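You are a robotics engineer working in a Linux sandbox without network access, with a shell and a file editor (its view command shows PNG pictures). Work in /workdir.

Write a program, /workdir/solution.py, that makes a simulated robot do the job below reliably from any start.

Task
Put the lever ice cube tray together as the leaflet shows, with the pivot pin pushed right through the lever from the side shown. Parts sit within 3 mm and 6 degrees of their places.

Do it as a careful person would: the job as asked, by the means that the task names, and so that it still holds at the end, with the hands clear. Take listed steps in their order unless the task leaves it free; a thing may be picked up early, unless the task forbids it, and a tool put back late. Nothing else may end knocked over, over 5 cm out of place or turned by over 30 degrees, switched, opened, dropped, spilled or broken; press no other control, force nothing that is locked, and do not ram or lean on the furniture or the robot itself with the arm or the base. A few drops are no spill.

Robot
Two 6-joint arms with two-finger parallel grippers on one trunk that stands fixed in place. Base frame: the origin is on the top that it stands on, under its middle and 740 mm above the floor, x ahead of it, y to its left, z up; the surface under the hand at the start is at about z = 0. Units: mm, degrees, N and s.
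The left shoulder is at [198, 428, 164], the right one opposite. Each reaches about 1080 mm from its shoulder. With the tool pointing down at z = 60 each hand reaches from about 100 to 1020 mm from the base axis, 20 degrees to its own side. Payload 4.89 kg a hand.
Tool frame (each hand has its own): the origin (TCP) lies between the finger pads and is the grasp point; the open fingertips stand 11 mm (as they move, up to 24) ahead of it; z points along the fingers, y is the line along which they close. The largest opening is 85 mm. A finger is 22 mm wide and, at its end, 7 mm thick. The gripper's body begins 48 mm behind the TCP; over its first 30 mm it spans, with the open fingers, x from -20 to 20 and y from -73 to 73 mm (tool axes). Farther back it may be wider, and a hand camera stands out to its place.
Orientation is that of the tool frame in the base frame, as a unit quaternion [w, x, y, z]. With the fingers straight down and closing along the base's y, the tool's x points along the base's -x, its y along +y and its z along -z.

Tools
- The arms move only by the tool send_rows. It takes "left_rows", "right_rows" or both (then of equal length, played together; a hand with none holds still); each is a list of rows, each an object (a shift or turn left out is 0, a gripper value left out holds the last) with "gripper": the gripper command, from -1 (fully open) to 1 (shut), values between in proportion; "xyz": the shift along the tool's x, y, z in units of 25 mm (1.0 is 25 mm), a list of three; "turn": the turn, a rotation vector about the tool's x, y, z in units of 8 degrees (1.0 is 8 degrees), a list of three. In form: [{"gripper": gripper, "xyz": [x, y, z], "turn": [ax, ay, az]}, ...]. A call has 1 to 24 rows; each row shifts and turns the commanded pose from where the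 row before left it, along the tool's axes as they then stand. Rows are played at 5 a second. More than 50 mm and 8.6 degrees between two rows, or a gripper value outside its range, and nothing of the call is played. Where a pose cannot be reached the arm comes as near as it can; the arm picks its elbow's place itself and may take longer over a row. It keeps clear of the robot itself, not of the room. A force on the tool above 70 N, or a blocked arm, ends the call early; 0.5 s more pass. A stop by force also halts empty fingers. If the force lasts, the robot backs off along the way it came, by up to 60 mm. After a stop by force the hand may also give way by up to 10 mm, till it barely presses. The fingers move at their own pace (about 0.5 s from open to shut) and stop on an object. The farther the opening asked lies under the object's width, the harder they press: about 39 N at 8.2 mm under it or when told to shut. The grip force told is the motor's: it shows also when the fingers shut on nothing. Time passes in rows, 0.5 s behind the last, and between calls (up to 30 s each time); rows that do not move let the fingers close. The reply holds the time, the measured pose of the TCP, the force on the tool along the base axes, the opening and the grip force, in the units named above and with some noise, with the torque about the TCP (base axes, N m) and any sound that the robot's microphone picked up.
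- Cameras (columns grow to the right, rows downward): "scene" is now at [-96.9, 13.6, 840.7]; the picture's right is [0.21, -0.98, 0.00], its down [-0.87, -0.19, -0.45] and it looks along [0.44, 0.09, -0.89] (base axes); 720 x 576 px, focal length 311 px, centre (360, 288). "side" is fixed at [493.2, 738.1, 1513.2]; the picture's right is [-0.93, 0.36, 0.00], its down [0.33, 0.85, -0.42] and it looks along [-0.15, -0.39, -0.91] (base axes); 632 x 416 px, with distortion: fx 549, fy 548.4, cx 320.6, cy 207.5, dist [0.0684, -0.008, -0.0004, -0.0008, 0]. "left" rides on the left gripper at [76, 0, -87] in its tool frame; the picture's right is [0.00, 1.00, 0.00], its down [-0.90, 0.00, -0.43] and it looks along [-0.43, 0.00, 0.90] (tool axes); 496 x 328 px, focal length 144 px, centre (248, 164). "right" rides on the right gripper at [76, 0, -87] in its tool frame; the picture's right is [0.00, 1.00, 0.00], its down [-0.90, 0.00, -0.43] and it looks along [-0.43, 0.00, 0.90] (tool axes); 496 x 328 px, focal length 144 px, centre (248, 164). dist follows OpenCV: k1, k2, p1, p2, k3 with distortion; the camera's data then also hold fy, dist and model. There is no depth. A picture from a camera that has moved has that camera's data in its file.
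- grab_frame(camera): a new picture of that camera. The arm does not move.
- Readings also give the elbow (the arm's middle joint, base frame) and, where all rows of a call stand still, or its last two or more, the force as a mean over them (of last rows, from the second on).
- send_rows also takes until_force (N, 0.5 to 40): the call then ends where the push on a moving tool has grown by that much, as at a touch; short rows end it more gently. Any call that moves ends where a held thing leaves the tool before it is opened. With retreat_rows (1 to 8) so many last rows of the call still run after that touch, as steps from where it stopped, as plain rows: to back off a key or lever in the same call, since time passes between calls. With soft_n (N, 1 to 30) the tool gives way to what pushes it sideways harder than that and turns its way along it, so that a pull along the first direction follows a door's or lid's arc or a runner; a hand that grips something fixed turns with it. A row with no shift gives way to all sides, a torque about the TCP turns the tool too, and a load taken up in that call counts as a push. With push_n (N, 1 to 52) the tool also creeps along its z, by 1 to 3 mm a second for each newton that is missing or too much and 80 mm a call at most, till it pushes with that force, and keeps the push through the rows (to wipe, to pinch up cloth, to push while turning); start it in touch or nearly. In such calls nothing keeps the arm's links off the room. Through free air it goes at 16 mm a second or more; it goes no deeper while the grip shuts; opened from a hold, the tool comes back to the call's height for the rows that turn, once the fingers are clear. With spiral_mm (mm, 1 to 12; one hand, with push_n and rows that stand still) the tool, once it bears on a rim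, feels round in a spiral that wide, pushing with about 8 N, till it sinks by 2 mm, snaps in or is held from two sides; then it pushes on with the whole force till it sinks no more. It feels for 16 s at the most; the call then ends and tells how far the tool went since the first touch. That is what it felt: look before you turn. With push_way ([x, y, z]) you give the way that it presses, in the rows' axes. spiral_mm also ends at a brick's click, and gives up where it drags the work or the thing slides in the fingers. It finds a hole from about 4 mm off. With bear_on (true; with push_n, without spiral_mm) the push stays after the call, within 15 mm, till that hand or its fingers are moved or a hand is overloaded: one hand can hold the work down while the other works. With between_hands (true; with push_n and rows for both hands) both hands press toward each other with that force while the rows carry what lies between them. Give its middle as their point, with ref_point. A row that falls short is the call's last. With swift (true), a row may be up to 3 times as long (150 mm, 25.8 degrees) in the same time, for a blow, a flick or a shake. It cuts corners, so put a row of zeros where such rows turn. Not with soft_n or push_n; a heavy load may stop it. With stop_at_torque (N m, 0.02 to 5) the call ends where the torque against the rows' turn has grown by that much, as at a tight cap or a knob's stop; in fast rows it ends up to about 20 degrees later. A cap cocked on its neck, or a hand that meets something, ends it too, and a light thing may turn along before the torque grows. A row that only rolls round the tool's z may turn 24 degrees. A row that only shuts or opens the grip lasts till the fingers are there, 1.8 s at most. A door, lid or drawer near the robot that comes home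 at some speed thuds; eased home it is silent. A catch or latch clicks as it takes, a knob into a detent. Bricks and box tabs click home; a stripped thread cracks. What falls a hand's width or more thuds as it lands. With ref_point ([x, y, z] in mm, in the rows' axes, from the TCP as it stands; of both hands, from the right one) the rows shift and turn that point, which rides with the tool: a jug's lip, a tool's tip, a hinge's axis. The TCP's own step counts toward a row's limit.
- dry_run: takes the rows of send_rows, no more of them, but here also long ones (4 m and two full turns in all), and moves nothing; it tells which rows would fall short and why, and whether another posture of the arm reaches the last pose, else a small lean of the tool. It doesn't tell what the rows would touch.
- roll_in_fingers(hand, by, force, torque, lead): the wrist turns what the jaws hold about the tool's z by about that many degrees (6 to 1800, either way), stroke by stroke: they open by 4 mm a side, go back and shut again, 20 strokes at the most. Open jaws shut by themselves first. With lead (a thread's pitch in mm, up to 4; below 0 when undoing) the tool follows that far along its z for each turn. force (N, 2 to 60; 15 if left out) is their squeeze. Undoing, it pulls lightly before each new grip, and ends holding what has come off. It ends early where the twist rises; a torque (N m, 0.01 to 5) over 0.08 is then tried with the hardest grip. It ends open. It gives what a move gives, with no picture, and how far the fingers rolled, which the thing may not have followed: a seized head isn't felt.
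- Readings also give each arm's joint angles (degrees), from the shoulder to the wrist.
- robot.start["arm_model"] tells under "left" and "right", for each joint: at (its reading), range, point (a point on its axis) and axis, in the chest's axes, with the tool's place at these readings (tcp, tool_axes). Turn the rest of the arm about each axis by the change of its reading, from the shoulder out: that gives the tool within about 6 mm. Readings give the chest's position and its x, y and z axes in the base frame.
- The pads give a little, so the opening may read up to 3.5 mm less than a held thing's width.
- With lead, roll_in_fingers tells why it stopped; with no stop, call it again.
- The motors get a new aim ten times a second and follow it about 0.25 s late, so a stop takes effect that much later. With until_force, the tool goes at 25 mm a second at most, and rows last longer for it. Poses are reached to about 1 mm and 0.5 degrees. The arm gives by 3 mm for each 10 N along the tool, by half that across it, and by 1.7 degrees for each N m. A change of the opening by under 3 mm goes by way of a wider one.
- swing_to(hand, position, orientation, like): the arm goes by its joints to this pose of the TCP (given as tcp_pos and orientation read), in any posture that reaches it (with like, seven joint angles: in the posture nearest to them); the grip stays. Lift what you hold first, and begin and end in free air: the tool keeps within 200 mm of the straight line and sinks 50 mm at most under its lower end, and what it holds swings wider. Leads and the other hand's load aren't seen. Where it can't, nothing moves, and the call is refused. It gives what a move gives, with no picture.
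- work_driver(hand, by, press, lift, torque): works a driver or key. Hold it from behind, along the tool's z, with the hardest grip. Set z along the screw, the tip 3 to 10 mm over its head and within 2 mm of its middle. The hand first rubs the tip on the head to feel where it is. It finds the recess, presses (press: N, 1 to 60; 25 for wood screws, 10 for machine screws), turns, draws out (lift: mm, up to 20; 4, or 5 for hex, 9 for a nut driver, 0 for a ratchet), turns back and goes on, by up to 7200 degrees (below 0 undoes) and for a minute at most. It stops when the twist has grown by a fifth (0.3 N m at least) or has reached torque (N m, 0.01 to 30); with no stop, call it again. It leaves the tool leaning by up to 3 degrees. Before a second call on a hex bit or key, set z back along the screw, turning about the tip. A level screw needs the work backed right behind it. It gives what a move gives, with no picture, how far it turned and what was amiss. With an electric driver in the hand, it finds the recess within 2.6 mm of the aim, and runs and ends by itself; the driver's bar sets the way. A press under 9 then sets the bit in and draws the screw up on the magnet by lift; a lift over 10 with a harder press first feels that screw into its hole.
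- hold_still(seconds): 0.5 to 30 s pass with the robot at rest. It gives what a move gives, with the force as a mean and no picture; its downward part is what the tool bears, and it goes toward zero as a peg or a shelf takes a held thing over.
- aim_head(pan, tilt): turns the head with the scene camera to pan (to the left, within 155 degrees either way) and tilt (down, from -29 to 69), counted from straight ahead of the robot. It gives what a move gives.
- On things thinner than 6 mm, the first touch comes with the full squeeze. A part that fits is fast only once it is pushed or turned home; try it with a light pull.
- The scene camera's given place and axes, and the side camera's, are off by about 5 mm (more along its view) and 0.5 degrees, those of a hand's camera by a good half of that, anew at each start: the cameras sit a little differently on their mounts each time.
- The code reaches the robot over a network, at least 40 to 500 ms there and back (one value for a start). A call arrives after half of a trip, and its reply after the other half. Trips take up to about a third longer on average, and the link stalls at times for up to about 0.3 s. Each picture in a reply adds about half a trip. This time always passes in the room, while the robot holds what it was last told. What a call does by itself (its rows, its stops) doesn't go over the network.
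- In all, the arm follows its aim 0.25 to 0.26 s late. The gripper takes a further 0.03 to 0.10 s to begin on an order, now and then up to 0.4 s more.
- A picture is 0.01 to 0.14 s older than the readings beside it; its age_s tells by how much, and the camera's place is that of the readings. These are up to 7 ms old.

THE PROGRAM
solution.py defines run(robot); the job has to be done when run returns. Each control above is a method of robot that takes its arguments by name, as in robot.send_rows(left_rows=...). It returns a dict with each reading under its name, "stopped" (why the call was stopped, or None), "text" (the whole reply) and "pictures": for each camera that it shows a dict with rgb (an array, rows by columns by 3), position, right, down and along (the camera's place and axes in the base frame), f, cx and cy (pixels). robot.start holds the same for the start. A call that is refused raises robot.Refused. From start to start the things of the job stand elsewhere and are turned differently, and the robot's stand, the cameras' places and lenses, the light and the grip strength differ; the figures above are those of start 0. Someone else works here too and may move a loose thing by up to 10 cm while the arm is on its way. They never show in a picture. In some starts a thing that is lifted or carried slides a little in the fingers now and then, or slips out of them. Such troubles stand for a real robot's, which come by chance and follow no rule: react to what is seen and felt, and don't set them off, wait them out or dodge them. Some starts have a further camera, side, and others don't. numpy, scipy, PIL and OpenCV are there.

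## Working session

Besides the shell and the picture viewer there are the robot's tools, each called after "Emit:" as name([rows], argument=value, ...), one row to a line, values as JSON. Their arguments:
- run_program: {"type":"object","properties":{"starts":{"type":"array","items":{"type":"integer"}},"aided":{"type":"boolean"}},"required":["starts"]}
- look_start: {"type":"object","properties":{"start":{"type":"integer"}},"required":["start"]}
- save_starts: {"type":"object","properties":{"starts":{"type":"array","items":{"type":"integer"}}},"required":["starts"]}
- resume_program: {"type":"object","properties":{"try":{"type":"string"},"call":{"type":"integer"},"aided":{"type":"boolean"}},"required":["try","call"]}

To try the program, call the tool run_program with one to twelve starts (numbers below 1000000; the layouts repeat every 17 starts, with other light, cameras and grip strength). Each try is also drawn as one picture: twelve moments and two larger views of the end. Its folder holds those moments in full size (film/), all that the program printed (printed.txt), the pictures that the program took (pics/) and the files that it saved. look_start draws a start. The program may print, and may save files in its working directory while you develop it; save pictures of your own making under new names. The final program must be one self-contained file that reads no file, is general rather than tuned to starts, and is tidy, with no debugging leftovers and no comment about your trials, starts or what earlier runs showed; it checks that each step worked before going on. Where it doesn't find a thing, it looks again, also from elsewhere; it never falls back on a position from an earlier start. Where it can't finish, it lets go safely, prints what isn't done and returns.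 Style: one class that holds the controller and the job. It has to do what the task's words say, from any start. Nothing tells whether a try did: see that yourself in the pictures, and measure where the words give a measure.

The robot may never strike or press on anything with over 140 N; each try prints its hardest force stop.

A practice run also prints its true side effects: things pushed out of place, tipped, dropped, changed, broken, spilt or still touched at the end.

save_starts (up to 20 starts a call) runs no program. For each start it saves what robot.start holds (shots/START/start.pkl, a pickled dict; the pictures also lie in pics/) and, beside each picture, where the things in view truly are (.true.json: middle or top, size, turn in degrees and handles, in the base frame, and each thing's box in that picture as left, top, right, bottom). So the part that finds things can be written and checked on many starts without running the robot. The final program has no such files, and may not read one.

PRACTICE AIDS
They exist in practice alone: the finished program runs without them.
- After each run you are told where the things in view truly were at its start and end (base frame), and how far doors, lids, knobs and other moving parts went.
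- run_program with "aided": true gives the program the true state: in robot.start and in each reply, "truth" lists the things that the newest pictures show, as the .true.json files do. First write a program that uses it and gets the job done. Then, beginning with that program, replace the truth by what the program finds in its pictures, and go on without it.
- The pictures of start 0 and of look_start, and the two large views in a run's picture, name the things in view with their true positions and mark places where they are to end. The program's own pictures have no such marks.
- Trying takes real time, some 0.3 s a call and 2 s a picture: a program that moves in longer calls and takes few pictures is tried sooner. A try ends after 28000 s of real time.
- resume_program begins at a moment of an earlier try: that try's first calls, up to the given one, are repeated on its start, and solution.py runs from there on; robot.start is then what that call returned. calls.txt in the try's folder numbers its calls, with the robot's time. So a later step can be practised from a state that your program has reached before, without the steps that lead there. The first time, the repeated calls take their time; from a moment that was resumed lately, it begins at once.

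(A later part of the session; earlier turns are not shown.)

View /workdir/v/a.png

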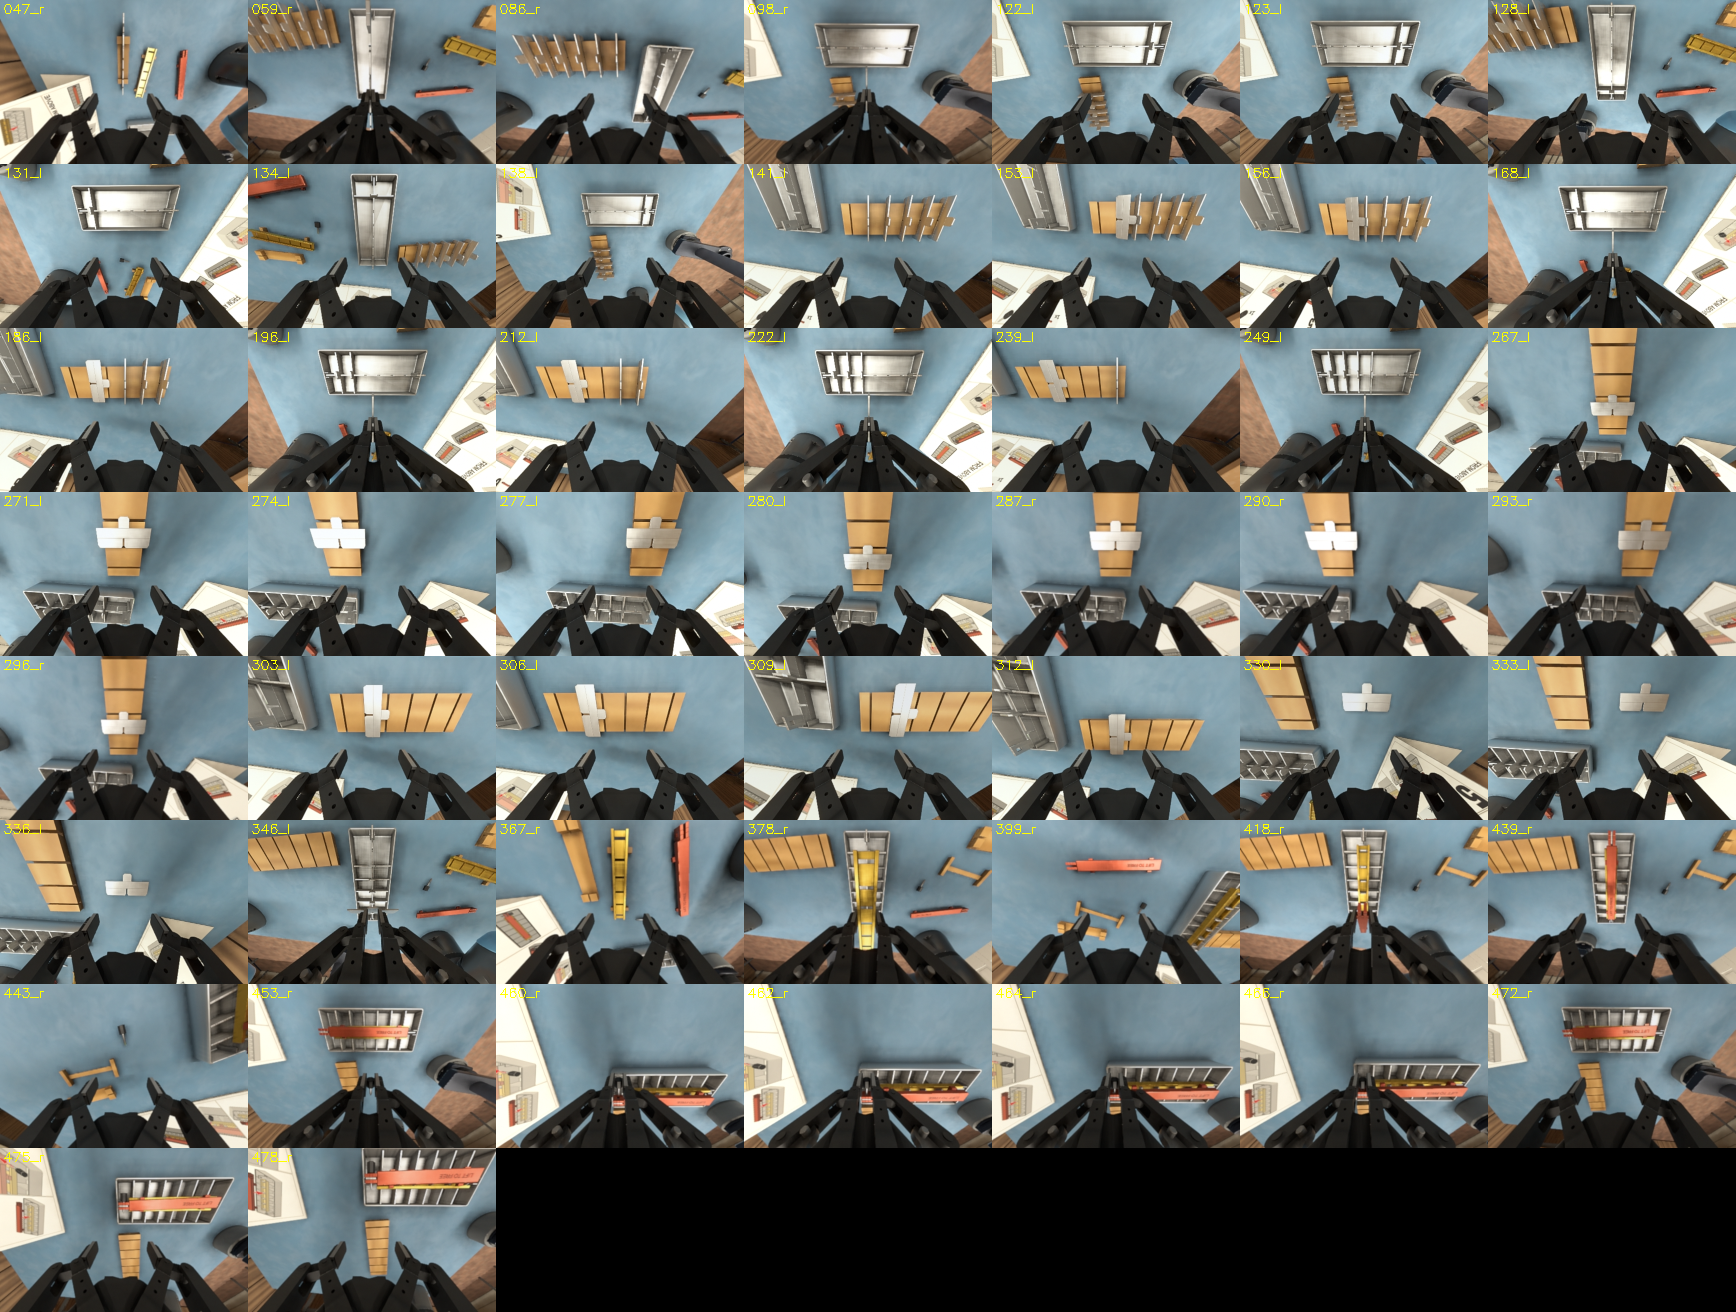

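View /workdir/v/b.png

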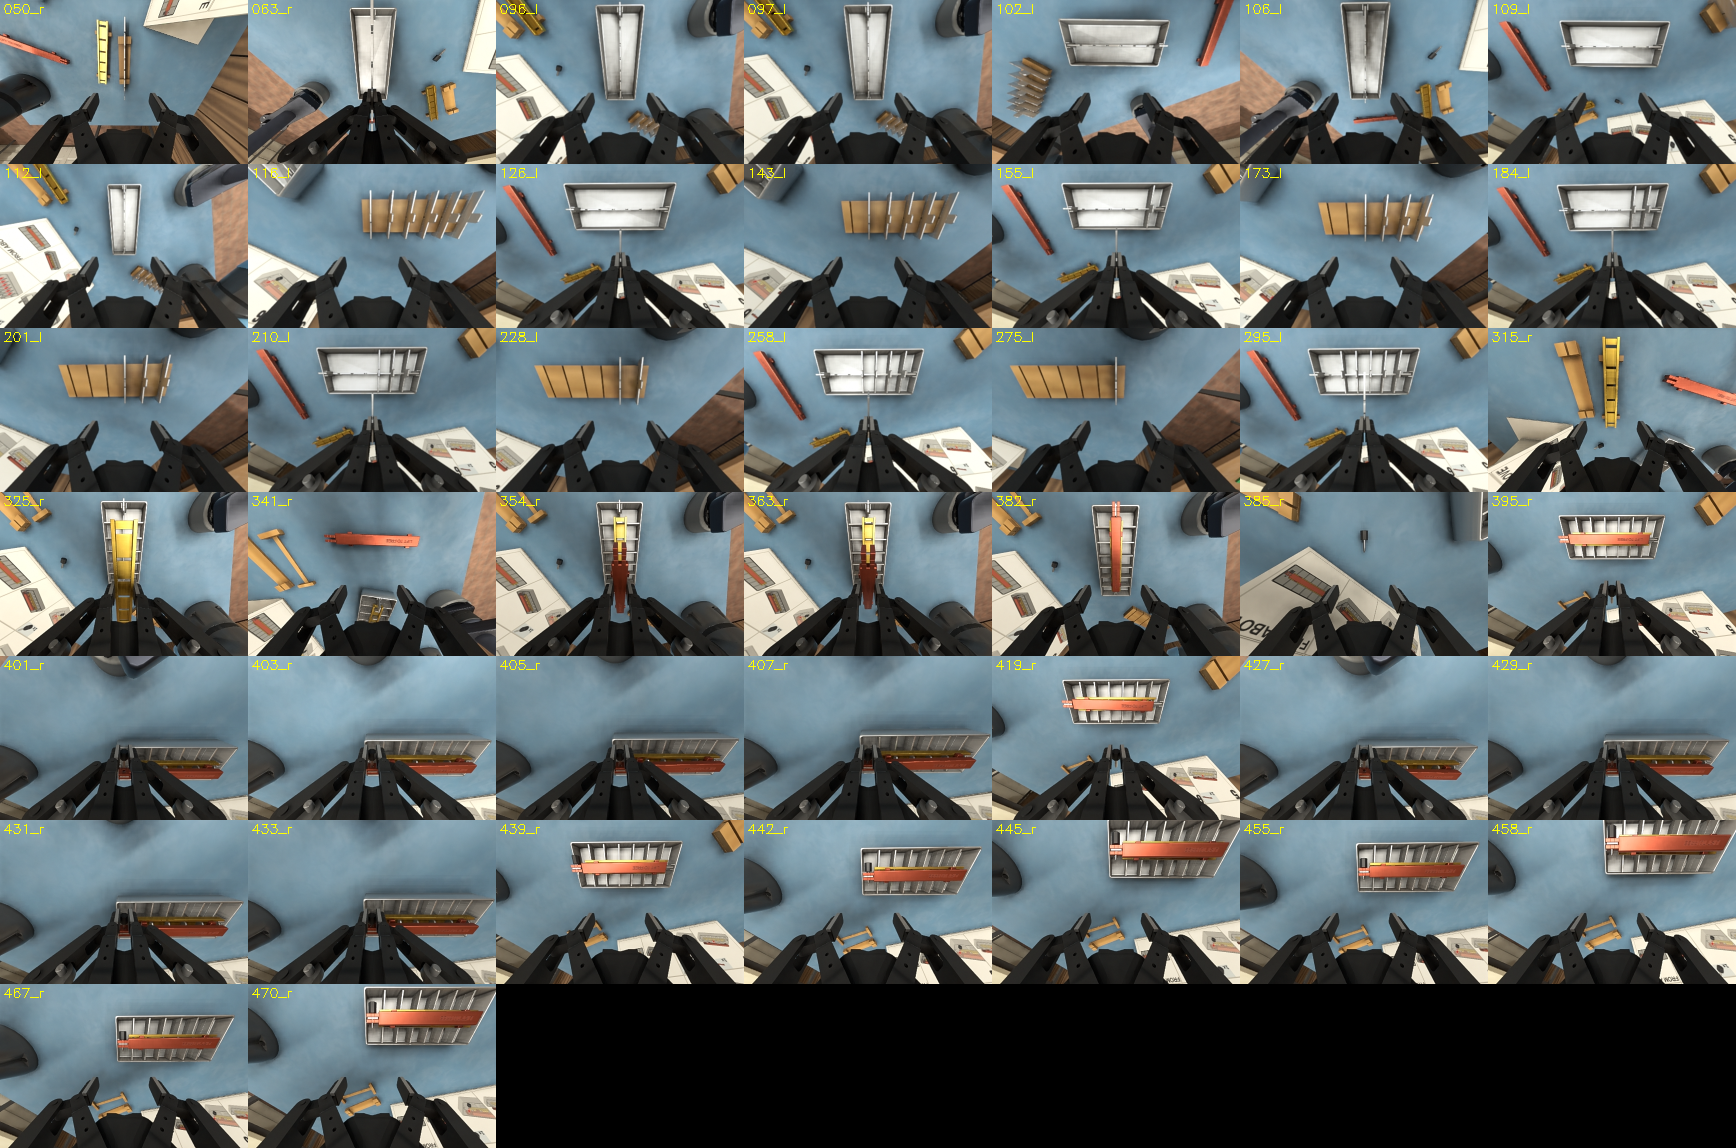

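View /workdir/v/c.png

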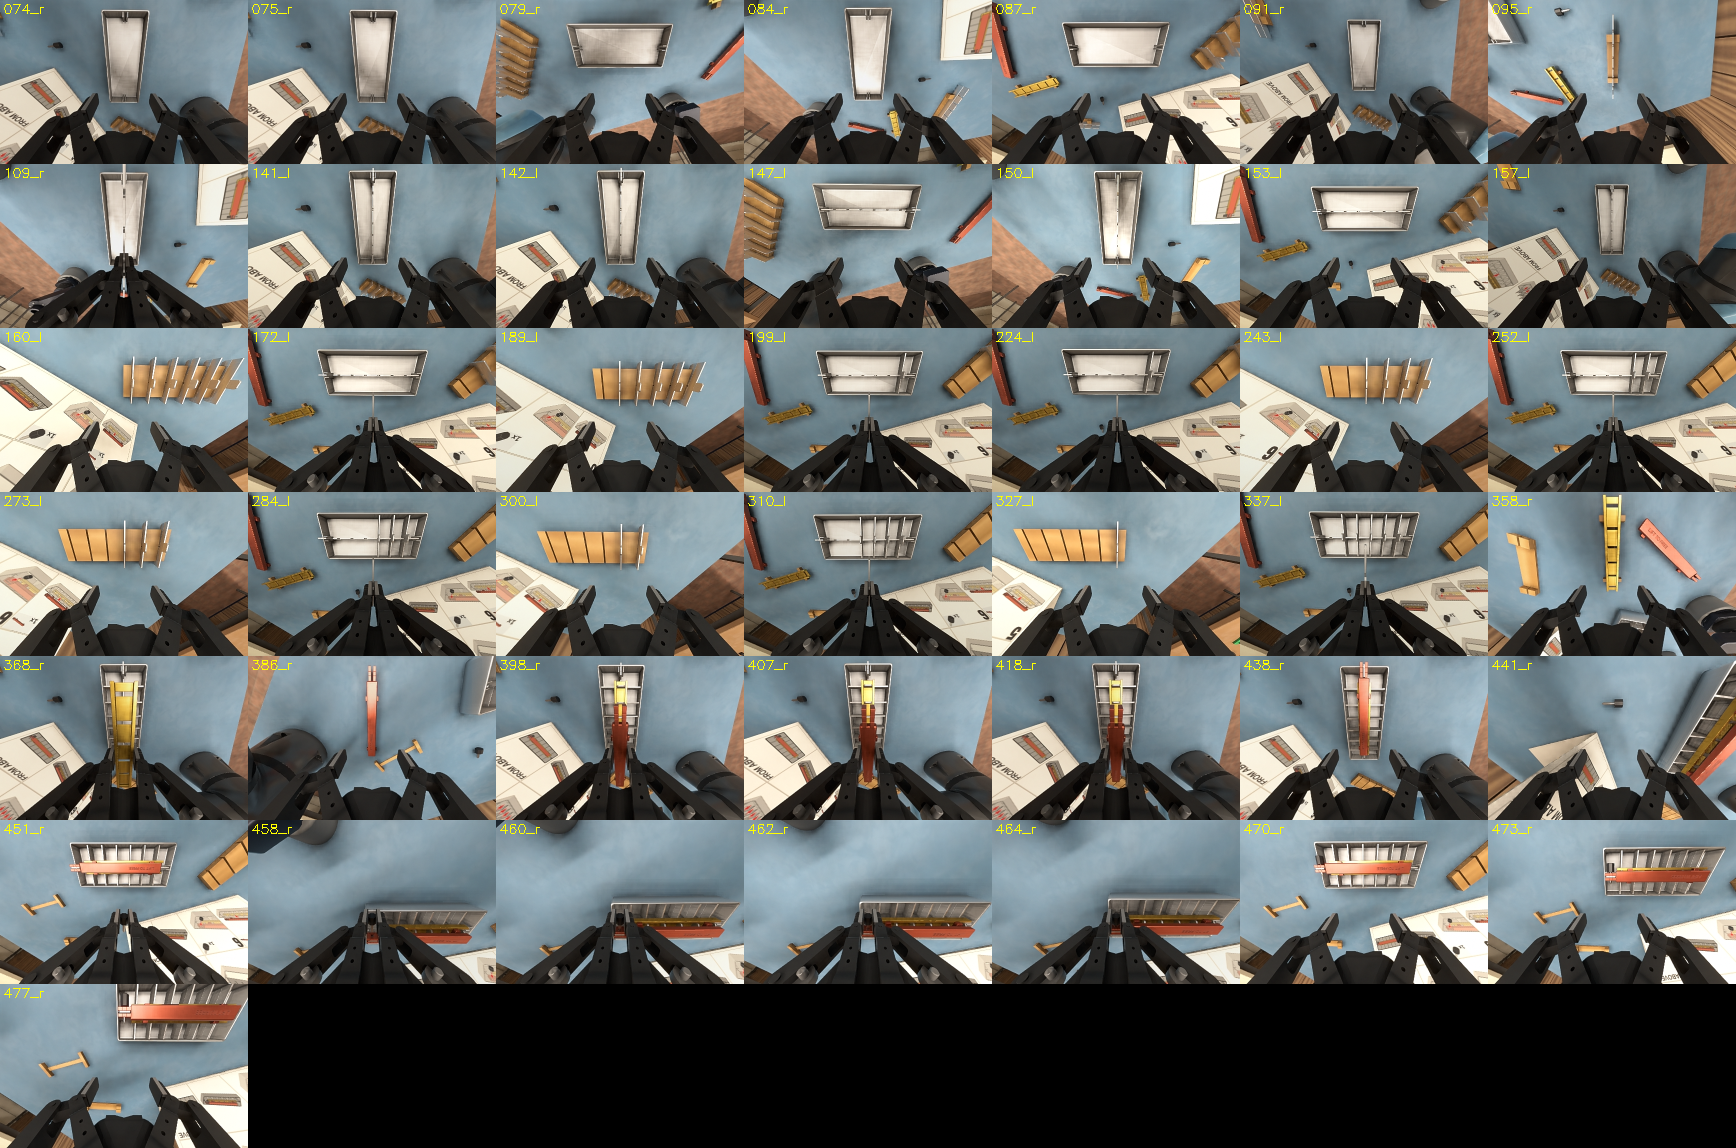

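```bash
cd /workdir && md5sum solution.py final_v4.py && grep -nE "open\(|pickle|truth|imwrite|sleep|^class |^import|^from|print\(" solution.py; python3 -m pyflakes solution.py 2>&1 | head -3
```

```text
7085295537f931a83a2d6438498d760c  solution.py
7085295537f931a83a2d6438498d760c  final_v4.py
7:from collections import namedtuple
8:from itertools import islice, product
9:from types import SimpleNamespace
11:import cv2
12:import numpy as np
13:from scipy.ndimage import maximum_filter1d
14:from scipy.spatial.transform import Rotation
217:class TrayJob:
1444:                print(trouble)
1453:            print("The tray is assembled.")
1455:            print(f"Not done: {', '.join(steps)} ({trouble}).")
python3.13: No module named pyflakes
```

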